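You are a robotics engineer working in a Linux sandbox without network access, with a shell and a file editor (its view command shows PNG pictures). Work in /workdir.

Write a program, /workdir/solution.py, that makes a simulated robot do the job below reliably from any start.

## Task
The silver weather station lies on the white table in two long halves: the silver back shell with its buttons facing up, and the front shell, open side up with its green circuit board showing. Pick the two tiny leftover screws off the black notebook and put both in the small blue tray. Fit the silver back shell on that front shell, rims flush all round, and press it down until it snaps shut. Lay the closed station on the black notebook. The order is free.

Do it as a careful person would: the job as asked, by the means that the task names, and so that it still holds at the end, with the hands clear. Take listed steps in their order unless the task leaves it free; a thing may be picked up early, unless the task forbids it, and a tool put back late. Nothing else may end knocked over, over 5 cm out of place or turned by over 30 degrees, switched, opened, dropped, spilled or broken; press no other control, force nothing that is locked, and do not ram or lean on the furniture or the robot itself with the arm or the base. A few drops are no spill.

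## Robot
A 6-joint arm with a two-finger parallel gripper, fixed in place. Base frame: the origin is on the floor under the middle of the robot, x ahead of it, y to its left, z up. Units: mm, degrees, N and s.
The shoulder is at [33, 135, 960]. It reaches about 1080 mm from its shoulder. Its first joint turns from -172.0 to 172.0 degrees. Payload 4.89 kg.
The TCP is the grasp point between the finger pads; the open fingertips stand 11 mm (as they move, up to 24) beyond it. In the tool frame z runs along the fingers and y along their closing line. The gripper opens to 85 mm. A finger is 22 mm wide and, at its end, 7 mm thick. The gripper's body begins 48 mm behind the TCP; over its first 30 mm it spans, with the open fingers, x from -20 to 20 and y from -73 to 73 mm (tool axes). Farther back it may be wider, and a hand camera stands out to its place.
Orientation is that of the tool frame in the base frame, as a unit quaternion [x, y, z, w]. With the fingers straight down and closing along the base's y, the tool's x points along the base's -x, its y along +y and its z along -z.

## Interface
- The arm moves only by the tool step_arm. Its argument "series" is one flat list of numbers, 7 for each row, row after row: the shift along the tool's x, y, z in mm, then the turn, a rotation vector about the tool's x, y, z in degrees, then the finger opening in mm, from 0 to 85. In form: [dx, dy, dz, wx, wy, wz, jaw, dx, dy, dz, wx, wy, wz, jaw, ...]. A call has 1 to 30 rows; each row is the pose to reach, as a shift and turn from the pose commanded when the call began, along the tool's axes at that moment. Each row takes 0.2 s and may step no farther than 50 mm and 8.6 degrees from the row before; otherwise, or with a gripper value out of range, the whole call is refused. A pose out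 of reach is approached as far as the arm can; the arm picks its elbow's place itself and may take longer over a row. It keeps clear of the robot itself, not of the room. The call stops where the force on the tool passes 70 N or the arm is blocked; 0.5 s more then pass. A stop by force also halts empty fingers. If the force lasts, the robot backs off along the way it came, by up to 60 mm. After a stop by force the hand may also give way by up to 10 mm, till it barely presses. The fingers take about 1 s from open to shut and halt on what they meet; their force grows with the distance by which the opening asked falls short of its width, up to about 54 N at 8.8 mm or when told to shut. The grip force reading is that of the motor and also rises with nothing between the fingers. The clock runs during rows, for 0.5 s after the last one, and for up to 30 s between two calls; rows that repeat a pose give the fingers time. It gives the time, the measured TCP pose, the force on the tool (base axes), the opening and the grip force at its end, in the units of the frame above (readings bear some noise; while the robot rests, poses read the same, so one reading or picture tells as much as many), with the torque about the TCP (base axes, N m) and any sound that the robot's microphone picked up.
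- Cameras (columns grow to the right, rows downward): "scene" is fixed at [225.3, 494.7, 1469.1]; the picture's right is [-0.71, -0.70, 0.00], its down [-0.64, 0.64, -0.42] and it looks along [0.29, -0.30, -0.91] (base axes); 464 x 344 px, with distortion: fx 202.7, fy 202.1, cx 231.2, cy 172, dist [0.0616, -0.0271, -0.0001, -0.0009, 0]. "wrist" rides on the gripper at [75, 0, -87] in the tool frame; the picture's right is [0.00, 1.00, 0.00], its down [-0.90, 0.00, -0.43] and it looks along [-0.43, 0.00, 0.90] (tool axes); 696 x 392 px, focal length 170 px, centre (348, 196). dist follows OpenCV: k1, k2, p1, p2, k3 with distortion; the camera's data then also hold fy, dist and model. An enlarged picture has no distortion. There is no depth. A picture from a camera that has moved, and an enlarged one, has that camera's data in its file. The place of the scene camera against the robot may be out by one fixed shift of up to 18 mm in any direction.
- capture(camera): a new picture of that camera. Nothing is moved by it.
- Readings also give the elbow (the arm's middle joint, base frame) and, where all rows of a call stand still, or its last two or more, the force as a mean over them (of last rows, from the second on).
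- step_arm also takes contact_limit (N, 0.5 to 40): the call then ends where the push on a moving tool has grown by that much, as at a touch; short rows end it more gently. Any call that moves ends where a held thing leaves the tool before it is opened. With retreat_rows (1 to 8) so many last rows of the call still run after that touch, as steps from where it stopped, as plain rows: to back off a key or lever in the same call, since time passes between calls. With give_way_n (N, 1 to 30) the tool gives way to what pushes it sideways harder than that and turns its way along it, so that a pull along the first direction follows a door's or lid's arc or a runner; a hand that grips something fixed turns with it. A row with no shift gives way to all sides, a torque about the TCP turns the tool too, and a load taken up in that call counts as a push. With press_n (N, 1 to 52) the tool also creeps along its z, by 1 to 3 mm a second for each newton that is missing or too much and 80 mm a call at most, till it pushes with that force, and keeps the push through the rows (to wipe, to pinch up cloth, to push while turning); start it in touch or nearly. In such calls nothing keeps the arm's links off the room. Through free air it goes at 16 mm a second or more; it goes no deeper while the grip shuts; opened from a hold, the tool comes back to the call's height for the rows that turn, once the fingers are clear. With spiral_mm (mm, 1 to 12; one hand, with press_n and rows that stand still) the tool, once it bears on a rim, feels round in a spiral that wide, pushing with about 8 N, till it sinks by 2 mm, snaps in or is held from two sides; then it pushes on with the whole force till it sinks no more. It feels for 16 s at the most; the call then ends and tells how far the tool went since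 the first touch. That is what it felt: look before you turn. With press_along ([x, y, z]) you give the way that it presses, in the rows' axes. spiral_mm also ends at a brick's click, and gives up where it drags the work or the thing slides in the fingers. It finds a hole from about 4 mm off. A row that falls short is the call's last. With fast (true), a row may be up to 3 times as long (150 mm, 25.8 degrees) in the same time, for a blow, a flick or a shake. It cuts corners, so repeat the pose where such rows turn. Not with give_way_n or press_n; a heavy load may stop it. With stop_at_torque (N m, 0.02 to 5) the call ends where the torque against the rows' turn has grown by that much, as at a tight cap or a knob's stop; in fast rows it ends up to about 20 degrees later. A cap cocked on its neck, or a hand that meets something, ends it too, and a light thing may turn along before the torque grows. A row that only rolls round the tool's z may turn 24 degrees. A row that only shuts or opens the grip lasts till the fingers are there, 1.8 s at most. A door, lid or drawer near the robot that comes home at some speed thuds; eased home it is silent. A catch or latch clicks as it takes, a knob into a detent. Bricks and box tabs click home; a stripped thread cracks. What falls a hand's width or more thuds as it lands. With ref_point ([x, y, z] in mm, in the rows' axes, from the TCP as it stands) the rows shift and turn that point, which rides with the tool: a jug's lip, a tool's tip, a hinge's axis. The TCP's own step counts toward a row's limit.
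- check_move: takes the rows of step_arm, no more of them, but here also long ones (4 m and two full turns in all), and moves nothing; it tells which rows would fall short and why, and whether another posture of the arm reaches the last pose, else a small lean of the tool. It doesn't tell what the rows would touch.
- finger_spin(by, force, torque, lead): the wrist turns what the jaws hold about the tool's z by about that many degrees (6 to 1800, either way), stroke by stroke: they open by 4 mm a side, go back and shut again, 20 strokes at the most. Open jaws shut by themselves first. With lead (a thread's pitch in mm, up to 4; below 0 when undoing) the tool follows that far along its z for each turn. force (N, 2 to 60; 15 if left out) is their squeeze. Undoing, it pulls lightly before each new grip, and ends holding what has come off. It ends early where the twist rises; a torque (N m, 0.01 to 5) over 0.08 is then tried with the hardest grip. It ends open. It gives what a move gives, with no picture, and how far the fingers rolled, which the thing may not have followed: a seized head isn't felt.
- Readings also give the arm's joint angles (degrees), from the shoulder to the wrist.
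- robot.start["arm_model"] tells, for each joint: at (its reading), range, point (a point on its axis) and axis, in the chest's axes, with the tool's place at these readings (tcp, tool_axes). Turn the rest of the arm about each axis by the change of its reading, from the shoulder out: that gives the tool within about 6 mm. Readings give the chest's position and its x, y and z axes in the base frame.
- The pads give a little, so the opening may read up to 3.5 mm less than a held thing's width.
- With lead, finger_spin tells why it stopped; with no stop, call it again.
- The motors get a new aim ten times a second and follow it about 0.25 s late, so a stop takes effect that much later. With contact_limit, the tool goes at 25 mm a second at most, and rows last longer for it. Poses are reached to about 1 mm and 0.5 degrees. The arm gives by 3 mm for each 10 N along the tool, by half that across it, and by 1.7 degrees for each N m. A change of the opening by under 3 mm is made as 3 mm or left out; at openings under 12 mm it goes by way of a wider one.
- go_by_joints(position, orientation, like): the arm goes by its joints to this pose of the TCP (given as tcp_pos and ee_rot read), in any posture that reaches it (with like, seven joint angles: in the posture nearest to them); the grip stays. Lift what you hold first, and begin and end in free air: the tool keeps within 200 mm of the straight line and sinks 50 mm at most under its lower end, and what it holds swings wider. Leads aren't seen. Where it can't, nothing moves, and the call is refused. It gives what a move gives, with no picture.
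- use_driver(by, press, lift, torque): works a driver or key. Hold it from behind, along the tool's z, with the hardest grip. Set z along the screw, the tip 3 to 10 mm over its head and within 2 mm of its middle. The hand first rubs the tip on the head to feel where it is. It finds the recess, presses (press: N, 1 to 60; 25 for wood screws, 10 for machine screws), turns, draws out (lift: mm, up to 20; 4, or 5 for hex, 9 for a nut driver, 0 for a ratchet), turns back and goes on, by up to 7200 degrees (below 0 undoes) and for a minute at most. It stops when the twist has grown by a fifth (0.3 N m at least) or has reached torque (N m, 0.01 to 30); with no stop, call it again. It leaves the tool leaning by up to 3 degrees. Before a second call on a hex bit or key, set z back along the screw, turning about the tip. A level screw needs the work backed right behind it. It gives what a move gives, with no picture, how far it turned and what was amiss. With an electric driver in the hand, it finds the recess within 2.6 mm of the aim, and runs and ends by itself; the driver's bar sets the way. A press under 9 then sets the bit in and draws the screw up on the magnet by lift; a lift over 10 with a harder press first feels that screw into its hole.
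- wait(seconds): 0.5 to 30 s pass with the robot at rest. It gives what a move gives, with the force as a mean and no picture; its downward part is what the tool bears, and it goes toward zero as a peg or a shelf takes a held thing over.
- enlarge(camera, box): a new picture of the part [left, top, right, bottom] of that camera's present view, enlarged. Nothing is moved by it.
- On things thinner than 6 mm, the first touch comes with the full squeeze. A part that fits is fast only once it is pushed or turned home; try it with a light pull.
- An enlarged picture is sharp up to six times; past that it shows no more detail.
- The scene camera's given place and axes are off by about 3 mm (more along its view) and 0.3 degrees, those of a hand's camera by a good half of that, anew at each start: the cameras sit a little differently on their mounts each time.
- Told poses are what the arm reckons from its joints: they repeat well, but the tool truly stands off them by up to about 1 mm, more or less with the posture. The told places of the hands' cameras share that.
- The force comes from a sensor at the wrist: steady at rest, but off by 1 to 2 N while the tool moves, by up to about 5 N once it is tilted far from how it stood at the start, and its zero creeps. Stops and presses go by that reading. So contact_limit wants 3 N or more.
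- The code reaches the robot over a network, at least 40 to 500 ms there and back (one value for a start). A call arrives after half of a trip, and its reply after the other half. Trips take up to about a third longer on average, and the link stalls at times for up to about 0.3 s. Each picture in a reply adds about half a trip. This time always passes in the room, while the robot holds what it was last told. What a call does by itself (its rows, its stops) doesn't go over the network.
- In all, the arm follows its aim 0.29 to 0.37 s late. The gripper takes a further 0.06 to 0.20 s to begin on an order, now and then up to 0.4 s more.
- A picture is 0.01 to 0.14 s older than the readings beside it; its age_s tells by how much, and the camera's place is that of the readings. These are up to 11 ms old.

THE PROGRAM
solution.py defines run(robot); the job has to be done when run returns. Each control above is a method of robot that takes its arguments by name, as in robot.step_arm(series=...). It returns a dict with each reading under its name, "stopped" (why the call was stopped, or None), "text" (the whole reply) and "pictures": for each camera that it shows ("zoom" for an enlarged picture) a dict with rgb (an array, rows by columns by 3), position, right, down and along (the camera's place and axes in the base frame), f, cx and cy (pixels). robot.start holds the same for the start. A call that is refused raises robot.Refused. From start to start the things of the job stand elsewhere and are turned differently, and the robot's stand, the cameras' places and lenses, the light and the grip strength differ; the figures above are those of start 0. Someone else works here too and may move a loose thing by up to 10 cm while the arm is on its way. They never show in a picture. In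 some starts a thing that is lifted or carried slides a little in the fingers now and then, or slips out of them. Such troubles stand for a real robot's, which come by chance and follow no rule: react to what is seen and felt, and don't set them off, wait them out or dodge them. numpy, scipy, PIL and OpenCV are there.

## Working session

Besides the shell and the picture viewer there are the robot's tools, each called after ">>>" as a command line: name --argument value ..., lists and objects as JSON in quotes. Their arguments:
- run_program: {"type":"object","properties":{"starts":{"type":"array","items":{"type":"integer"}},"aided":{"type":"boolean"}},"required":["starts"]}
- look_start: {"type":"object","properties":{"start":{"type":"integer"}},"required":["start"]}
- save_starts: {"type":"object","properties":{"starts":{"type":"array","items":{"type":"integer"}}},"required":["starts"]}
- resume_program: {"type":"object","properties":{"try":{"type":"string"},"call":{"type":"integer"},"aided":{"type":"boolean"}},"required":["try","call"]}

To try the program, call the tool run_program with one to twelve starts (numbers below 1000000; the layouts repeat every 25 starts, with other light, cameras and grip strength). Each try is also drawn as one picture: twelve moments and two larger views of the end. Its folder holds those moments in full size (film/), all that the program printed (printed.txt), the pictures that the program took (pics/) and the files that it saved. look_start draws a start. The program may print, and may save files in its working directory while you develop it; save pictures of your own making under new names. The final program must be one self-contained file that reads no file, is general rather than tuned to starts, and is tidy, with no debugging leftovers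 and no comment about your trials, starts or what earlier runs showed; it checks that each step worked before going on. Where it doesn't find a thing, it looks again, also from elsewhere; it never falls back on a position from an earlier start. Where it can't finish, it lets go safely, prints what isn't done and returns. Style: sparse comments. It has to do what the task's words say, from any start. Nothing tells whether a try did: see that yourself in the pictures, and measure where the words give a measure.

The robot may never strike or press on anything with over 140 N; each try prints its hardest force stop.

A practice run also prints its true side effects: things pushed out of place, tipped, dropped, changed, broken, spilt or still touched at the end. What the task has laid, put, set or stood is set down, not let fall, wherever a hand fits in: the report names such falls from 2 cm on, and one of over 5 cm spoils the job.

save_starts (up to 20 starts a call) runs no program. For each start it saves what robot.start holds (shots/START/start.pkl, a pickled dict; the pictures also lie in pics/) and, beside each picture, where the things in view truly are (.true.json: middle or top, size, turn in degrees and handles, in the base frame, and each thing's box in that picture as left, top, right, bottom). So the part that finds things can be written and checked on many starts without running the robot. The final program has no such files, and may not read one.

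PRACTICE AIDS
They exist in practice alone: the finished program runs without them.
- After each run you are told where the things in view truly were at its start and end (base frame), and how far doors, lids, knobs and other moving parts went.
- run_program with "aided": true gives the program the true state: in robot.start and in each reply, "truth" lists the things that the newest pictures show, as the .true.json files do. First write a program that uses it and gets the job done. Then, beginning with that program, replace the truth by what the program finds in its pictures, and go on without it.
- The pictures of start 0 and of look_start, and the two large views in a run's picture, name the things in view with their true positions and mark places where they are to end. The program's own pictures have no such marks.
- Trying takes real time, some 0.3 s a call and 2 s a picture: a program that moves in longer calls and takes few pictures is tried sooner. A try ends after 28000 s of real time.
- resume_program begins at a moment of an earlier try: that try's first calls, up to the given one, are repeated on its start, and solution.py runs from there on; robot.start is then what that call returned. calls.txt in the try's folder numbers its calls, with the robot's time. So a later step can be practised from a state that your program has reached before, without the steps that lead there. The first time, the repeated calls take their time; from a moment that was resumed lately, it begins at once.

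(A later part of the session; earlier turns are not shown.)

```bash
cd /workdir && wc -l dev/main.py && sed -n 1,420p dev/main.py
```

```text
804 dev/main.py
"""Close the weather station, put the loose screws in the tray and lay the station on the notebook."""
from collections import namedtuple
from itertools import permutations

import cv2
import numpy as np
from scipy import ndimage
from scipy.optimize import least_squares
from scipy.spatial.transform import Rotation

UP = np.array([0.0, 0.0, 1.0])
TABLE = 760.0
CLEAR = TABLE + 95      # TCP height at which the hand passes over everything on the table
LOW = 26.0              # height over the table at which a screw is carried
TIP = 23.8              # nearly shut fingertips beyond the TCP
OPEN = 85.0

# Both shells have x toward the wide end; z is zero on the front's rim and on the back's top.
RIM = 12.0              # front shell's rim over the table
BACK = 19.5             # top of the loose back shell over the table
SHUT = 18.8             # back's top over the front's rim when snapped
SEATED = 19.85          # the same when it only rests on the catches
GRIP_X = -8.0
COVER = 13.0            # notebook's top over the table
POSTS = [(x, s * y) for x, y in ((-108, 21.74), (-22, 26.87), (92, 28)) for s in (1, -1)]
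CHIPS = [(-88.85, 13.4), (-66.8, 5.4), (-44.83, 7.4), (-22.8, 9.4), (-0.8, 11.4), (21.2, 13.4)]
MARKS = {
    'front': [('post', (x, y, 0)) for x, y in POSTS] + [('chip', (x, y, -4.1)) for x, y in CHIPS],
    'back': [('hole', (x, y, 0)) for x, y in POSTS]
    + [('slits', (-29.2, 0, 0)), ('grill', (2.66, 0, 0)), ('keyhole', (81.95, 0, 0))],
}


class Trouble(Exception):
    """A step did not work; it may be tried again."""


# ---------------------------------------------------------------- geometry

class Pose(namedtuple('Pose', 'R p')):
    def at(self, x=0.0, y=0.0, z=0.0):
        return self.p + self.R @ (x, y, z)

    def __matmul__(self, other):
        return Pose(self.R @ other.R, self.at(*other.p))

    def inverse(self):
        return Pose(self.R.T, -self.R.T @ self.p)

    def moved(self, shift):
        return Pose(self.R, self.p + shift)

    def at_height(self, z):
        return Pose(self.R, np.r_[self.p[:2], z])

    @property
    def yaw(self):
        return bearing(self.R[:, 0])

    @property
    def tilt(self):
        return np.degrees(np.arccos(min(1.0, abs(self.R[2, 2]))))


def bearing(v):
    return np.degrees(np.arctan2(v[1], v[0]))


def wrap(angle, period=360):
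    return (angle + period / 2) % period - period / 2


def apart(a, b):
    return np.linalg.norm((a - b)[:2])


def turn(vector):
    return Rotation.from_rotvec(np.radians(vector)).as_matrix()


def turn_of(R):
    return np.degrees(Rotation.from_matrix(R).as_rotvec())


def level(yaw):
    return turn(yaw * UP)


def down(yaw, lean=0.0):
    """Tool axes with the camera's side toward yaw and the fingers leaning away from it."""
    return level(yaw) @ turn((180, 0, 0)) @ turn((0, -lean, 0))


def detour(station, a, b):
    """The corners to pass between a and b so as to keep off the station."""
    corners = [station.at(x, y) for x in (-165, 165) for y in (-95, 95)]

    def cost(via):
        legs = list(zip([a, *via], [*via, b]))
        local = abs((np.concatenate([np.linspace(p, q, 40) for p, q in legs]) - station.p) @ station.R)
        depth = np.minimum(145 - local[:, 0], 75 - local[:, 1]).max()
        return sum(apart(p, q) for p, q in legs) + 10 * max(depth, 0)

    return min((via for n in range(3) for via in permutations(corners, n)), key=cost)


# Columns: the picture's right, its down and the line of sight, in the tool's frame.
LENS = Pose(np.array([[0, -0.9022, -0.4313], [1, 0, 0], [0, -0.4313, 0.9022]]), np.array([75.0, 0, -87]))
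GRIP = Pose(down(180), np.array([GRIP_X, 0, 0]))


# ---------------------------------------------------------------- vision

def project(pic, X):
    d = np.asarray(X, float) - pic['position']
    depth = np.maximum(d @ pic['along'], 1e-3)
    return np.stack([pic['cx'] + pic['f'] * (d @ pic['right']) / depth,
                     pic['cy'] + pic['f'] * (d @ pic['down']) / depth], -1)


def slide_to(pic, X, z):
    """The point at height z on the line of sight through X."""
    ray = X - pic['position']
    return pic['position'] + ray * (z - pic['position'][2]) / ray[2]


def grid(a, b, res):
    return np.meshgrid(*(np.arange(-round(h / res), round(h / res) + 1) * res for h in (a, b)))


def flatten(pic, image, plane, a, b, res):
    """The image as it lies on a plane, and where that plane is in view past the hand."""
    x, y = grid(a, b, res)
    uv = project(pic, plane.p + x[..., None] * plane.R[:, 0] + y[..., None] * plane.R[:, 1]) - 0.5
    u, v = np.clip(uv, -1, 9999).astype(np.float32).transpose(2, 0, 1)
    across, along = (u - pic['cx']) / pic['f'], (v - pic['cy']) / pic['f']
    seen = (u > 0) & (u < image.shape[1] - 1) & (v > 0) & (v < image.shape[0] - 1)
    seen &= (along < 0.12) | ((abs(across) < 0.33) & (along < 0.64))
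    return cv2.remap(image, u, v, cv2.INTER_LINEAR, borderMode=cv2.BORDER_REPLICATE), seen


def blur(image, sigma):
    return cv2.GaussianBlur(image.astype(np.float32), (0, 0), sigma)


def brightness(rgb):
    return np.log(rgb.astype(np.float32).mean(2) + 20)


def blueness(rgb):
    c = np.log(rgb.astype(np.float32) + 20)
    blue = c[..., 2] - c[..., 0]
    return np.clip(blue - np.median(blue), 0, 0.8)


def box(x, y, x0, x1, half):
    return (x > x0) & (x < x1) & (abs(y) < half)


def outline(x, y):
    return (x > -116) & (x < 117 - y * y / 140) & (abs(y) < 35.6 + 0.0575 * x)


def draw_front(x, y):
    return np.select([box(x, y, 92, 109, 12), box(x, y, -97, 69, 18), outline(x, y)], [-0.3, -0.8, -1.6], 0.0)


def draw_back(x, y):
    holes = [np.hypot(x - a, y - b) < 2.6 for a, b in POSTS] + [np.hypot(x - 82, y) < 4, box(x, y, 82, 92, 1.6)]
    buttons = [np.hypot(x - 45.5, abs(y) - b) < 4.3 for b in (5.7, 17.2)]
    vents = box(x, y, -36, -22, 11) | box(x, y, -12, 17, 9)
    parts = [np.any(holes, 0), np.any(buttons, 0), box(x, y, 34, 56, 24), vents, box(x, y, 62, 74, 15)]
    return np.select(parts, [-0.9, -0.2, -0.9, -0.42, -0.1], -0.27)


Look = namedtuple('Look', 'draw feature size heights period least')
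LOOKS = {
    'front': Look(draw_front, brightness, (128, 52), (RIM,), 360, 0.70),
    'back': Look(draw_back, brightness, (112, 27), (BACK, RIM + SHUT, COVER + RIM + SHUT), 360, 0.70),
    'notebook': Look(lambda x, y: -1.1 * box(x, y, -105, 105, 77.5), brightness, (120, 92), (COVER,), 180, 0.75),
    'tray': Look(lambda x, y: 0.8 * box(x, y, -45, 45, 35), blueness, (62, 52), (10,), 180, 0.70),
}


def match(pic, image, look, centre, yaws, reach, res):
    """The best place of a thing's drawing for each yaw, as (score, pose), best first."""
    x, y = grid(*look.size, res)
    steps = (np.arange(4) - 1.5) * res / 4
    drawing = blur(np.mean([look.draw(x + i, y + j) for i in steps for j in steps], 0), 0.8)
    drawing -= drawing.mean()

    def mean(values, weights=np.ones_like(drawing)):
        return cv2.matchTemplate(values.astype(np.float32), weights, cv2.TM_CCORR) / drawing.size

    hits = []
    for yaw in yaws:
        plane = Pose(level(yaw), centre)
        flat, seen = flatten(pic, image, plane, look.size[0] + reach, look.size[1] + reach, res)
        if not seen.any():
            continue
        flat = blur(np.where(seen, flat - np.median(flat[seen]), 0), 0.7)
        contrast = np.maximum((mean(flat * flat) - mean(flat) ** 2) / drawing.var(), 0.3)
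        score = mean(flat, drawing) / drawing.var() / np.sqrt(contrast)
        score *= np.minimum(1, 2.5 / contrast) * np.clip(mean(seen) * 5 - 3.8, 0, 1)
        j, i = np.unravel_index(score.argmax(), score.shape)
        place = plane.at((i - (score.shape[1] - 1) / 2) * res, (j - (score.shape[0] - 1) / 2) * res)
        hits.append((score[j, i], Pose(plane.R, place)))
    return sorted(hits, key=lambda hit: -hit[0])


def spot(pic, kind, around, reach, leeway=0.0):
    """A thing's pose to a few millimetres, or None."""
    look = LOOKS[kind]
    image = look.feature(pic['rgb'])
    hits = [(look.least - leeway, None)]
    for height in look.heights:
        centre, guesses = np.r_[around[:2], TABLE + height], []
        for _, pose in match(pic, blur(image, 1.0), look, centre, np.arange(0, look.period, 6), reach, 3.0):
            if len(guesses) < 4 and all(apart(pose.p, g.p) > 30 or abs(wrap(pose.yaw - g.yaw)) > 20 for g in guesses):
                guesses.append(pose)
                hits += match(pic, image, look, pose.p, pose.yaw + np.arange(-6, 7), 10, 1.0)[:1]
    log('   spot', kind, [round(float(h[0]), 2) for h in hits[1:]], max(hits, key=lambda hit: hit[0])[1])  # dbg
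    return max(hits, key=lambda hit: hit[0])[1]


MARK_RES = 0.125


def draw_mark(kind):
    a, b = {'slits': (8, 13), 'grill': (16, 12), 'keyhole': (5, 5), 'chip': (2.25, 1.75)}.get(kind, (3.5, 3.5))
    x, y = grid(a, b, MARK_RES)
    r = np.hypot(x, y)

    def bars(width, *spec):
        return np.any([(abs(abs(x) - c) < width) & (abs(y) < half) for c, half in spec], 0)

    light = {'post': (r < 2.85) & (r > 0.75), 'hole': r > 2.55, 'chip': box(x, y, -1.2, 1.2, 0.75),
             'slits': ~bars(0.7, (2, 10.8), (6, 10.8)), 'grill': ~bars(0.8, (13.75, 6.9), (8.25, 8.5), (2.75, 10)),
             'keyhole': (r > 3.8) & ~box(x, y, 0, 9, 1.6)}[kind]
    return blur(light, 1.2), a, b


def find_mark(pic, plane, kind, reach):
    """The pixel of a small mark that lies within reach of the plane's origin, or None."""
    drawing, a, b = draw_mark(kind)
    flat, seen = flatten(pic, pic['rgb'], plane, a + reach, b + reach, MARK_RES)
    if not seen.any():
        return None
    score = cv2.matchTemplate(flat.astype(np.float32).mean(2), drawing, cv2.TM_CCOEFF_NORMED)
    score[cv2.matchTemplate((~seen).astype(np.float32), np.ones_like(drawing), cv2.TM_CCORR) > 0.5] = 0
    j, i = np.unravel_index(score.argmax(), score.shape)
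    if score[j, i] < 0.78 or not (0 < i < score.shape[1] - 1 and 0 < j < score.shape[0] - 1):
        return None

    def peak(before, top, after):
        return (after - before) / max(2 * (2 * top - before - after), 1e-9)

    x, y = i + peak(*score[j, i - 1:i + 2]), j + peak(*score[j - 1:j + 2, i])
    return project(pic, plane.at(x * MARK_RES - reach, y * MARK_RES - reach))


def fit_shell(pics, kind, pose):
    """A shell's full pose from its marks, given a rough one; None if too few marks agree."""
    for reach in (18, 4, 1.5):
        found = [(pic, mark, find_mark(pic, Pose(pose.R, pose.at(*mark)), name, reach))
                 for pic in pics for name, mark in MARKS[kind] if name != 'chip' or reach < 5]
        found = [f for f in found if f[2] is not None]
        if len(found) < 2:
            return None

        def changed(w, pose=pose):
            return Pose(pose.R @ turn(w[:3] / 2), pose.p + w[3:])

        def misses(w):
            trial = changed(w)
            return np.concatenate([project(pic, trial.at(*mark)) - pixel for pic, mark, pixel in found] + [w * stiff])

        stiff = np.array([1, 1, 0.1, 0.05, 0.05, 0.5]) * (0.5 if reach > 5 else 0.01)
        result = least_squares(misses, np.zeros(6), loss='soft_l1', f_scale=0.5)
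        pose = changed(result.x)
    errors = np.linalg.norm(result.fun[:-6].reshape(-1, 2), axis=1)
    good = np.array(list({mark for (_, mark, _), error in zip(found, errors) if error < 1.2}))
    log('   fit', kind, len(good), len(found), '%.2f' % errors.max(), pose)  # dbg
    return pose if len(good) >= 4 and np.ptp(good[:, 0]) > 60 and np.ptp(good[:, 1]) > 40 else None


def disc(size):
    return cv2.getStructuringElement(cv2.MORPH_ELLIPSE, (size, size))


def find_screws(pic, plane, a, b):
    """Poses (x along the shank) of the screws within a by b of the plane's origin: lone specks of sharp detail."""
    res, margin = 0.25, 10
    flat, seen = flatten(pic, brightness(pic['rgb']), plane, a + margin, b + margin, res)
    x, y = grid(a + margin, b + margin, res)
    edges = cv2.morphologyEx(blur(flat, 1.0), cv2.MORPH_GRADIENT, disc(5))
    sharp = edges > np.maximum(0.3 * ndimage.maximum_filter(edges, 33), 0.12)
    labels, _ = ndimage.label(cv2.dilate(sharp.astype(np.uint8), disc(7)))
    screws = []
    for label, part in enumerate(ndimage.find_objects(labels), 1):
        speck = (labels[part] == label) & sharp[part]
        if not 10 < speck.sum() * res ** 2 < 70 or not seen[part].all() or edges[part][speck].max() < 0.3:
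            continue
        points = np.c_[x[part][speck], y[part][speck]]
        axes = np.linalg.svd(points - points.mean(0), full_matrices=False)[2]
        spread = points @ axes.T
        length, width = np.ptp(spread, axis=0)
        middle = (spread.min(0) + spread.max(0)) / 2 @ axes
        if 5 < length < 16 and 2 < width < 7.5 and abs(middle[0]) < a and abs(middle[1]) < b:
            log('   blob %.1f x %.1f area %.0f peak %.2f' % (length, width, len(points) * res ** 2, edges[part][speck].max()), middle.round(1), plane.at(*middle).round(1))  # dbg
            screws.append(Pose(plane.R @ level(bearing(axes[0])), plane.at(*middle)))
    return screws


def tray_contents(pic, tray):
    """Where screws lie in the tray: grey islands in its blue; one of double size counts twice."""
    res, floor = 0.25, tray.at_height(TABLE + 5)
    flat, _ = flatten(pic, blueness(pic['rgb']), floor, 60, 50, res)
    x, y = grid(60, 50, res)
    blue = blur(flat, 1.0) > 0.45 * np.median(flat[box(x, y, -30, 30, 20)])
    islands = ndimage.binary_fill_holes(blue) & ~blue
    labels, count = ndimage.label(cv2.dilate(islands.astype(np.uint8), disc(5)))
    parts = [islands & (labels == label) for label in range(1, count + 1)]
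    log('   islands', [(round(part.sum() * res ** 2), round(x[part].mean()), round(y[part].mean())) for part in parts])  # dbg
    return [floor.at(x[part].mean(), y[part].mean())
            for part in parts for least in (5, 25) if least < part.sum() * res ** 2 < 60]


def notebook_under(pic, book):
    """Whether the dark cover shows on both sides of the station, and ends where it should."""
    image = brightness(pic['rgb'])

    def patches(x):
        return [np.median(flatten(pic, image, Pose(book.R, book.at(x, y)), 4, 3, 1)[0]) for y in (-62, 62)]

    log('   under', np.round(patches(-85) + patches(-45) + patches(-125), 2))  # dbg
    return max(patches(-85) + patches(-45)) < max(patches(-125)) - 0.3


# ---------------------------------------------------------------- arm

class Arm:
    def __init__(self, robot):
        self.robot, self.reading = robot, robot.start
        self.aim, self.jaw = self.pose, OPEN
        self.snapped = False

    @property
    def pose(self):
        return Pose(Rotation.from_quat(self.reading['ee_rot']).as_matrix(), np.array(self.reading['tcp_pos'], float))

    @property
    def opening(self):
        return self.reading['opening']

    @property
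    def holding(self):
        return self.opening > 1 and self.reading['finger_force'] > 6

    def row(self, pose):
        change = self.aim.inverse() @ pose
        return [float(v) for v in (*change.p, *turn_of(change.R), self.jaw)]

    def way(self, goal, step):
        """Poses on the straight line to the goal; the wrist rolls the way that avoids its end stop."""
        def split(pose):
            free = bearing(pose.p) + 170
            return np.r_[pose.p, free + wrap(pose.yaw - free), turn_of(down(pose.yaw).T @ pose.R)]

        a, b = split(self.aim), split(goal)
        n = max(1, np.linalg.norm((b - a)[:3]) / step, (abs(b[3] - a[3]) + np.linalg.norm((b - a)[4:])) / 8)
        return [Pose(down(c[3]) @ turn(c[4:]), c[:3]) for c in np.linspace(a, b, int(np.ceil(n)) + 1)[1:]]

    def follow(self, poses, **options):
        """Run through the poses; returns why the arm stopped early, if it did."""
        for k in range(0, len(poses), 20):
            part = poses[k:k + 20]
            self.reading = self.robot.step_arm(series=[v for pose in part for v in self.row(pose)], **options)
            self.aim = part[-1]
            self.snapped |= 'snap' in str(self.reading.get('heard'))
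            log('     >', self.reading['time_s'], self.reading['tcp_pos'], self.reading['contact_force'], self.opening, self.reading['finger_force'], options, (self.reading['stopped'] or '')[:150], self.reading.get('heard', ''), 'SHORT' if 'short by' in self.reading['text'] else '')  # dbg
            if self.reading['stopped'] or 'short by' in self.reading['text']:
                self.aim = self.pose
                return self.reading['stopped'] or 'out of reach'
        return None

    def move(self, goal, step=40, hold=1, **options):
        stop = self.follow(self.way(goal, step) + [goal] * hold, **options)
        if stop:
            raise Trouble(stop)

    def rise(self, z, step=25):
        if self.aim.p[2] < z - 1:
            self.move(self.aim.at_height(z), step, hold=0)

    def travel(self, goal, jaw=OPEN):
        """Go with an empty hand, over the things on the table."""
        if apart(goal.p, self.aim.p) > 25 or np.linalg.norm(turn_of(self.aim.R.T @ goal.R)) > 15:
            self.rise(CLEAR)
            self.jaw = jaw
            if goal.p[2] < CLEAR:
                self.move(goal.at_height(CLEAR), hold=0)
        self.jaw = jaw
        if goal.p[2] < CLEAR - 25:
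            self.move(goal, step=5, hold=3, contact_limit=8)
        else:
            self.move(goal, hold=3)

    def grip(self, jaw, hold=3):
        self.jaw = jaw
        self.follow([self.aim] * hold)

    def touch(self, depth, force=4, step=1.0):
        """Go down until something is met; tells whether it was."""
        return bool(self.follow(self.way(self.aim.moved(-depth * UP), step), contact_limit=force))

    def press(self, forces):
        """Push down ever harder until a snap is heard, then back off."""
        start = self.pose
        for force in forces:
```

```bash
cd /workdir && sed -n 420,900p dev/main.py
```

```text
        for force in forces:
            self.follow([self.aim] * 8, press_n=force)
            if self.snapped:
                break
        self.follow(self.way(self.aim.moved(60 * UP), 8) + [self.aim.moved(60 * UP)] * 2)
        self.aim = self.pose
        self.rise(start.p[2] + 25)

    def reaches(self, pose):
        outward = level(bearing(pose.p))[:, 0]
        reply = self.robot.check_move(series=self.row(pose.moved(25 * outward)))
        return 'every row is in reach' in reply

    def view(self, target, distance, lean=0, swing=0):
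        """Bring the camera to look at a point, leaning the hand outward where it is far."""
        for lean in range(lean, 50, 10):
            R = down(bearing(target) + 180 + swing, lean)
            pose = Pose(R, target - distance * (R @ turn((0, -10, 0)) @ UP) - R @ LENS.p)
            if self.reaches(pose):
                return self.travel(pose)
        raise Trouble('a place to look from is out of reach')

    def capture(self):
        return self.robot.capture(camera='wrist')['pictures']['wrist']

    def zoom(self, target, half):
        wide = self.robot.start['pictures']['wrist']
        height, width = wide['rgb'].shape[:2]
        x, y, z = (self.pose @ LENS).inverse().at(*target)
        size = np.array([half, half * height / width])
        middle = np.array([wide['cx'], wide['cy']]) + wide['f'] * np.array([x, y]) / z
        middle = np.clip(middle, size, (width, height) - size)
        corners = [int(v) for v in (*(middle - size), *(middle + size))]
        return self.robot.enlarge(camera='wrist', box=corners)['pictures']['zoom']


# ---------------------------------------------------------------- job

class Job:
    def __init__(self, robot):
        self.arm = Arm(robot)
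        self.seen = {}
        self.front = None
        self.home = None
        self.held = None
        self.placed = 0
        self.mislaid = []
        self.skew = 0.0

    def lookouts(self, kind):
        if kind in self.seen:
            yield self.seen[kind].p
        scene = self.arm.robot.start['pictures']['scene']
        watched = slide_to(scene, scene['position'] + scene['along'], TABLE)
        for swing, radius in ((0, 730), (0, 900), (22, 730), (-22, 730), (15, 900), (-15, 900), (0, 580),
                              (45, 700), (-45, 700)):
            centre = np.mean([pose.p for pose in self.seen.values()], 0) if self.seen else watched
            yield level(bearing(centre) + swing) @ (radius, 0, TABLE)

    def find(self, kind):
        """A thing's rough pose, from a picture taken straight toward it."""
        log('find', kind)  # dbg
        for target in self.lookouts(kind):
            for _ in range(3):
                self.arm.view(target, 275, lean=20)
                pic = self.arm.capture()
                for other in LOOKS:
                    if other != kind and other not in self.seen:
                        pose = spot(pic, other, target, 380)
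                        if pose is not None:
                            self.seen[other] = pose
                pose = spot(pic, kind, target, 380)
                if pose is None:
                    break
                self.seen[kind] = pose
                if apart(pose.p, target) < 120:
                    return pose
                target = pose.p
        raise Trouble(f'the {kind} was not found')

    def measure(self, kind, guess, places=(-95, -20, 80), half=100):
        return fit_shell([self.arm.zoom(guess.at(x), half) for x in places], kind, guess)

    def locate(self, kind):
        """A shell's exact pose, measured with the open hand right above its middle."""
        pose = self.seen.get(kind) or self.find(kind)
        for _ in range(5):
            above = (Pose(level(pose.yaw), pose.p) @ GRIP).moved(60 * UP)
            self.arm.travel(above)
            exact = self.measure(kind, pose)
            if exact and np.linalg.norm(exact.p - pose.p) < 12:
                self.seen[kind] = exact
                return exact
            pose = exact or self.find(kind)
        raise Trouble(f'the {kind} shell could not be measured')

    def grasp(self, top, depth):
        """Take the back shell, or the whole station, by its long sides."""
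        arm = self.arm
        if top.tilt > 20:
            raise Trouble('the shell lies too steeply to be gripped')
        goal = (top @ GRIP).moved(-depth * UP)
        arm.move(goal.at_height(top.p[2] + 22), step=20, hold=0)
        arm.move(goal, step=5, contact_limit=6)
        arm.grip(55, hold=5)
        self.held = arm.pose.inverse() @ top
        if not 66 < arm.opening < 78:
            raise Trouble('the grip missed the shell')

    def in_hand(self):
        """The pose of the held shell; keeps track of how it sits in the fingers."""
        arm = self.arm
        pose = arm.opening > 60 and self.measure('back', arm.pose @ self.held, (-95, -15), 120)
        if not pose:
            raise Trouble('the shell has slipped')
        self.held = arm.pose.inverse() @ pose
        self.seen['back'] = pose
        self.skew = self.held.p[1]      # the shell is truly centred, so this is the camera's error
        log('   held', self.held)  # dbg
        return pose

    def carry(self, pose, step=25, hold=1):
        self.arm.move(pose @ self.held.inverse(), step, hold)

    def let_go(self):
        """Set down whatever is held and take the hand clear."""
        arm = self.arm
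        if arm.holding:
            arm.touch(arm.aim.p[2] - TABLE, step=2)
            arm.grip(min(OPEN, arm.opening + 14))
        if self.held:
            self.seen['back'], self.held = arm.pose @ self.held, None
        arm.follow(arm.way(arm.aim.at_height(max(CLEAR, arm.aim.p[2])), 15))

    # ------------------------------------------------------------ closing the station

    def misfit(self, back):
        """How far the back's ends stand beside, and how high over, their places on the front."""
        ends = np.array([self.front.inverse().at(*back.at(x)) - (x, 0, 0) for x in (-110, 110)])
        log('   misfit', ends.round(2).tolist())  # dbg
        return np.linalg.norm(ends[:, :2], axis=1).max(), ends[:, 2].max()

    def seat(self):
        """Lower the held back shell onto the front one until the rims engage."""
        arm = self.arm
        high = TABLE + BACK + 30
        for _ in range(5):
            arm.move(arm.aim.moved((high - (arm.pose @ self.held).p[2]) * UP), step=8)
            self.in_hand()
            side = self.front.R[:, 1] * np.sign(self.front.R[:, 1] @ self.front.p)
            self.carry(self.front.moved(85 * side).at_height(high), hold=3)
            front = self.measure('front', self.front, (-95, -10))
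            if not front:
                self.front = None
                self.carry(self.home.at_height(high))
                raise Trouble('the front shell is not where it was')
            self.seen['front'] = self.front = Pose(level(front.yaw), np.r_[front.p[:2], self.front.p[2]])
            self.carry(self.front.at_height(high), hold=0)
            self.carry(self.front.moved((SEATED + 9) * UP), step=6, hold=2)
            for gap in (6, 3.5):
                back = self.in_hand()
                self.misfit(back)  # dbg
                arm.move(self.front.moved((SEATED + gap) * UP) @ back.inverse() @ arm.aim, step=2, hold=2)
            arm.touch(8, force=5, step=0.7)
            beside, over = self.misfit(self.in_hand())
            if arm.snapped or (beside < 1.4 and over < SEATED + 1.5):
                return
        raise Trouble('the rims did not engage')

    def fit_back(self):
        if self.front is None:
            front = self.locate('front')
            self.front = Pose(level(front.yaw), front.p)
        back = self.locate('back')
        if self.home is None:
            self.home = Pose(level(back.yaw), back.p)
        self.grasp(back, 0)
        self.seat()
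        self.arm.grip(OPEN)
        self.held = None

    def close_station(self):
        arm = self.arm
        if not arm.snapped:
            self.fit_back()
        back = self.locate('back')
        beside, before = self.misfit(back)
        if not arm.snapped and (beside > 2.5 or before > SEATED + 1.5):
            raise Trouble('the back shell does not sit flush')
        arm.grip(0)
        arm.move(Pose(down(back.yaw + 180), back.p + (TIP + 6) * UP), step=15)
        if not arm.touch(10):
            raise Trouble('the fingers did not meet the shell')
        arm.press((30, 38, 45, 52))
        _, over = self.misfit(self.locate('back'))
        if over > (SHUT + 1.3 if arm.snapped else min(SHUT + 0.4, before - 0.8)):
            raise Trouble('the station did not snap shut')

    # ------------------------------------------------------------ screws

    def close_views(self, kind, half):
        """Yields enlarged pictures of the notebook or the tray, with its pose, each from another side."""
        thing = self.find(kind)
        square = wrap(thing.yaw + 90 - bearing(thing.p), 180) if kind == 'notebook' else 0
        for swing in (square, square - 30):
            self.arm.view(thing.p, 200, swing=swing)
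            thing = self.seen[kind] = spot(self.arm.capture(), kind, thing.p, 130) or thing
            yield self.arm.zoom(thing.p, half), thing

    def screws_in_tray(self):
        for pic, tray in self.close_views('tray', 90):
            places = tray_contents(pic, tray)
            if len(places) >= min(self.placed, 2):
                break
        return places

    def screw_on_notebook(self, expected):
        for pic, book in self.close_views('notebook', 150):
            screw = self.first_true(find_screws(pic, book.moved(1.5 * UP), 103, 64))
            if screw or not expected:
                break
        return screw

    def strays(self):
        """Yields what may be screws on the bare table, nearest to where one was lost first."""
        centres = self.mislaid + [self.seen['notebook'].p, self.seen['tray'].p]
        ring = [centres[0] + level(angle) @ (140, 0, 0) for angle in range(0, 360, 60)]
        covered = [(self.seen[kind], size) for kind, size in
                   (('notebook', (108, 85)), ('tray', (50, 40)), ('back', (125, 50))) if kind in self.seen]
        for target in centres[:1] + ring + centres[1:]:
            log('stray search', target.round())  # dbg
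            plane = Pose(level(bearing(target)), target).at_height(TABLE + 1.5)
            try:
                self.arm.view(plane.p, 200)
            except Trouble:
                continue
            specks = find_screws(self.arm.zoom(plane.p, 150), plane, 120, 170)
            for speck in sorted(specks, key=lambda s: apart(s.p, centres[0]))[:8]:
                if not any((abs(thing.inverse().at(*speck.p)[:2]) < size).all() for thing, size in covered):
                    yield speck

    def hover(self, screw):
        """Line the fingers up with a screw from just above it; returns its pose as seen from there, or None."""
        for _ in range(4):
            free = bearing(screw.p) + 180
            R = down(free + wrap(screw.yaw - free, 180))
            above = Pose(R, screw.p - R @ (9, 0, TIP + 20))
            if not self.arm.reaches(above):
                return None
            self.arm.travel(above, jaw=18)
            near = find_screws(self.arm.zoom(screw.p, 58), Pose(level(above.yaw), screw.p), 15, 12)
            if not near:
                return None
            last, screw = screw, min(near, key=lambda s: apart(s.p, screw.p))
            log('   screw', screw)  # dbg
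            if apart(screw.p, last.p) < 3 and abs(wrap(screw.yaw - last.yaw, 180)) < 10:
                break
        return Pose(level(above.yaw), screw.p)

    def first_true(self, specks):
        """The first of these that is still a screw from close by, with the hand above it."""
        return next(filter(None, map(self.hover, specks)), None)

    def pick_screw(self, screw):
        """A gentle pinch rides over the head less often; a screw that stands upright needs a full one."""
        arm = self.arm
        for jaw in (2.5, 2.5, 0, 2.5, 0):
            arm.move(Pose(down(screw.yaw), screw.at(0, self.skew, TIP + 3)), step=5, hold=2, contact_limit=8)
            if not arm.touch(12, force=3):
                raise Trouble('the fingers did not meet the ground under the screw')
            arm.grip(jaw, hold=4)
            arm.follow(arm.way(arm.aim.moved(7 * UP), 3) + [arm.aim.moved(7 * UP)])
            if arm.holding:
                return
            log('MISS')  # dbg
            screw = self.hover(screw) or screw
        raise Trouble('the fingers missed the screw')

    def fingertips_at(self, place):
        """A pose with the fingertips on the table's plane there, leaning as little as the reach allows."""
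        for lean in range(0, 50, 10):
            R = down(bearing(place) + 180, lean)
            pose = Pose(R, np.r_[place[:2], TABLE] - R @ (0, 0, TIP) + 11 * np.sin(np.radians(lean)) * UP)
            if self.arm.reaches(pose.moved(LOW * UP)) and self.arm.reaches(pose):
                break
        return pose

    def deliver_screw(self, taken):
        """Carry the held screw low, round the station, and set it on a free part of the tray's floor."""
        arm, tray = self.arm, self.seen['tray']
        used = [place - tray.p for place in taken]
        offset = max((tray.R[:, 0] * x for x in (-12, 12)), key=lambda o: min((apart(o, u) for u in used), default=0))
        for _ in range(3):
            floor = self.fingertips_at(tray.p + offset)
            arm.rise(TABLE + LOW + TIP, step=8)
            for corner in detour(self.seen['back'], arm.aim.p, floor.p) if 'back' in self.seen else ():
                arm.move(Pose(arm.aim.R, corner).at_height(arm.aim.p[2]), step=18, hold=0)
            arm.move(floor.moved(LOW * UP), step=18, hold=2)
            last, tray = tray, spot(arm.capture(), 'tray', tray.p, 130, leeway=0.15)
            if not tray:
                break
            if apart(tray.p, last.p) < 20:
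                arm.touch(LOW + 3, force=3, step=1.5)
                if not arm.holding:
                    raise Trouble('the screw slipped')
                if arm.pose.p[2] < floor.p[2] + 13:
                    arm.move(arm.aim.moved(1.5 * UP), hold=0)
                    arm.grip(14)
                    arm.rise(CLEAR, step=12)
                    return
            self.seen['tray'] = tray
        raise Trouble('the tray is not where it was')

    def clear_screws(self):
        for _ in range(5):
            taken = self.screws_in_tray()
            both = len(taken) >= 2 or (len(taken) == 1 and self.placed >= 2)
            screw = self.screw_on_notebook(expected=not both)
            if both and not screw:
                return
            screw = screw or self.first_true(self.strays())
            if not screw:
                break
            try:
                self.pick_screw(screw)
                self.deliver_screw(taken)
            except Trouble:
                self.mislaid.insert(0, self.arm.pose.p)
                raise
            self.placed += 1
        raise Trouble('a screw is missing')

    # ------------------------------------------------------------ laying the station

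    def lay_station(self):
        arm = self.arm
        if 'notebook' not in self.seen or apart(self.seen['back'].p, self.seen['notebook'].p) > 230:
            if self.screw_on_notebook(expected=False):
                raise Trouble('a screw still lies on the notebook')
        book, top = self.seen['notebook'], self.locate('back')
        goal = Pose(level(top.yaw + wrap(book.yaw - top.yaw, 180)), book.p)
        height = TABLE + COVER + RIM + SHUT
        self.grasp(top, 11)
        arm.move(arm.aim.moved(max(height + 14 - top.p[2], 14) * UP), step=6)
        self.in_hand()
        self.carry(goal.at_height(height + 14), hold=2)
        if not notebook_under(arm.capture(), goal):
            self.carry(self.seen['front'].at_height(height + 14))
            self.in_hand()
            raise Trouble('the notebook is not where it was')
        self.in_hand()
        for _ in range(4):
            self.carry(goal.at_height(height + 6), step=5)
            arm.touch(16, force=5)
            if self.in_hand().tilt < 1.5:
                break
        arm.grip(OPEN)
        self.held = None
        top = self.locate('back')
        if apart(top.p, book.p) > 25 or top.tilt > 2 or abs(top.p[2] - height) > 6:
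            raise Trouble('the station does not lie flat on the notebook')


def attempt(job, step, tries):
    for _ in range(tries):
        try:
            log('STEP', step.__name__)  # dbg
            step()
            return True
        except (Trouble, job.arm.robot.Refused) as why:
            print(f'{step.__name__}: {why}')
            job.let_go()
    return False


def run(robot):
    job = Job(robot)
    closed = attempt(job, job.close_station, 5)
    cleared = attempt(job, job.clear_screws, 5)
    laid = closed and attempt(job, job.lay_station, 4)
    job.let_go()
    for done, what in ((closed, 'closing the station'), (cleared, 'putting both screws in the tray'),
                       (laid, 'laying the station on the notebook')):
        if not done:
            print('Not done:', what)
```

```bash
cd /workdir && ls; ls runs | tail -20; cat dev/build.sh dev/sum.sh dev/show.py dev/pick.py dev/pl.py dev/h.py dev/dbg.py
```

```text
__pycache__
dev
mont.py
mont2.py
pics
runs
shots
solution.py
start0
018_start3
018_start4
018_start5
019_start2
020_start3
021_start2
022_start3
022_start4
022_start6
022_start7
022_start8
022_start9
023_start10
023_start11
023_start12
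023_start13
023_start14
023_start15
023_start16
023_start17
#!/bin/bash
cd /workdir
if [ "$1" = final ]; then grep -v '# dbg$' dev/main.py > solution.py; else cat dev/main.py dev/dbg.py "$@" > solution.py; fi
python3 -m py_compile solution.py && wc -l solution.py
#!/bin/bash
cd /workdir
for d in runs/$1*; do echo "== $d $(grep -c STEP $d/log.txt) steps, seatings $(grep -c "contact_limit': 5" $d/log.txt), $(grep -h snap $d/log.txt | grep -o "press_n': [0-9]*"), islands $(grep islands $d/log.txt | tail -1 | cut -c11-)"; grep -hE 'MISS|left the tool|70 N|blocked|SHORT|thud|stray' $d/log.txt | cut -c1-130; cat $d/printed.txt | cut -c1-160 | tail -8; done
import cv2,numpy as np,glob,sys
d=sys.argv[1]; lo=int(sys.argv[2]) if len(sys.argv)>2 else 0; hi=int(sys.argv[3]) if len(sys.argv)>3 else 999
cols=int(sys.argv[4]) if len(sys.argv)>4 else 3
d=sorted(glob.glob(f'runs/{d}*'))[0]
fs=[f for f in sorted(glob.glob(d+'/pics/*.png')) if not f.split('/')[-1].startswith('000')]
print(len(fs)); fs=fs[lo:hi]
I=[]
w=1860//cols if cols>2 else 696; h=w*392//696
for f in fs:
    im=cv2.resize(cv2.imread(f),(w,h),interpolation=cv2.INTER_AREA); cv2.putText(im,f.split('/')[-1][:-4],(5,20),0,0.6,(0,0,255),2); I.append(im)
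while len(I)%cols: I.append(I[0]*0)
cv2.imwrite('pics/a.png',np.vstack([np.hstack(I[i:i+cols]) for i in range(0,len(I),cols)]))
# montage of a run's zoom pictures of one kind: hover / tray / book
import sys,glob,json,cv2,numpy as np
kind=sys.argv[1]; lim=int(sys.argv[2]); I=[]
H={'hover':58,'tray':80,'book':150}[kind]
for pre in sys.argv[3:]:
  for d in sorted(glob.glob(f'runs/{pre}')):
    f0=json.load(open(d+'/pics/000_wrist.json'))['f']; n=0
    fs=[f for f in sorted(glob.glob(d+'/pics/*zoom.png')) if abs(348*f0/json.load(open(f[:-4]+'.json'))['f']-H)<2.5]
    for f in (fs[:lim] if lim>0 else fs[lim:]):
        im=cv2.resize(cv2.imread(f),(464,261),interpolation=cv2.INTER_AREA); cv2.putText(im,d[5:]+' '+f[-12:-9],(5,18),0,0.55,(0,0,255),2); I.append(im)
while len(I)%4: I.append(I[0]*0)
cv2.imwrite('pics/a.png',np.vstack([np.hstack(I[i:i+4]) for i in range(0,len(I),4)]))
import json,numpy as np,cv2,sys
sys.path.insert(0,'/workdir/dev')
src=open('/workdir/dev/main.py').read()
exec(src)
def log(*a): pass
def load(f):
    d=json.load(open(f[:-4]+'.json'))
    d={k:(np.array(v) if isinstance(v,list) else v) for k,v in d.items()}
    d['rgb']=cv2.imread(f)[...,::-1].copy()
    return d


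def truth(r, tag, keys=('shell', 'screw')):
    for t in r.get('truth') or []:
        if any(k in t.get('name', '') for k in keys):
            log(tag, t['name'], t.get('centre'), t.get('yaw'), t.get('tilt'), t.get('foot_top_z'))


def resume(robot):
    r = robot.wait(seconds=0.5)
    w = robot.capture(camera='wrist'); s = robot.capture(camera='scene')
    r['pictures'] = {'wrist': w['pictures']['wrist'], 'scene': s['pictures']['scene']}
    class R:
        start = r
        def __getattr__(self, k): return getattr(robot, k)
    return Job(R())


_LOG = []
def log(*a):
    def f(x):
        if isinstance(x, Pose):
            return '%s ypr%s' % (x.p.round(2), Rotation.from_matrix(x.R).as_euler('ZYX', degrees=True).round(2))
        return str(x)
    with open('log.txt', 'a') as fh:
        fh.write(' '.join(f(x) for x in a) + '\n')
```

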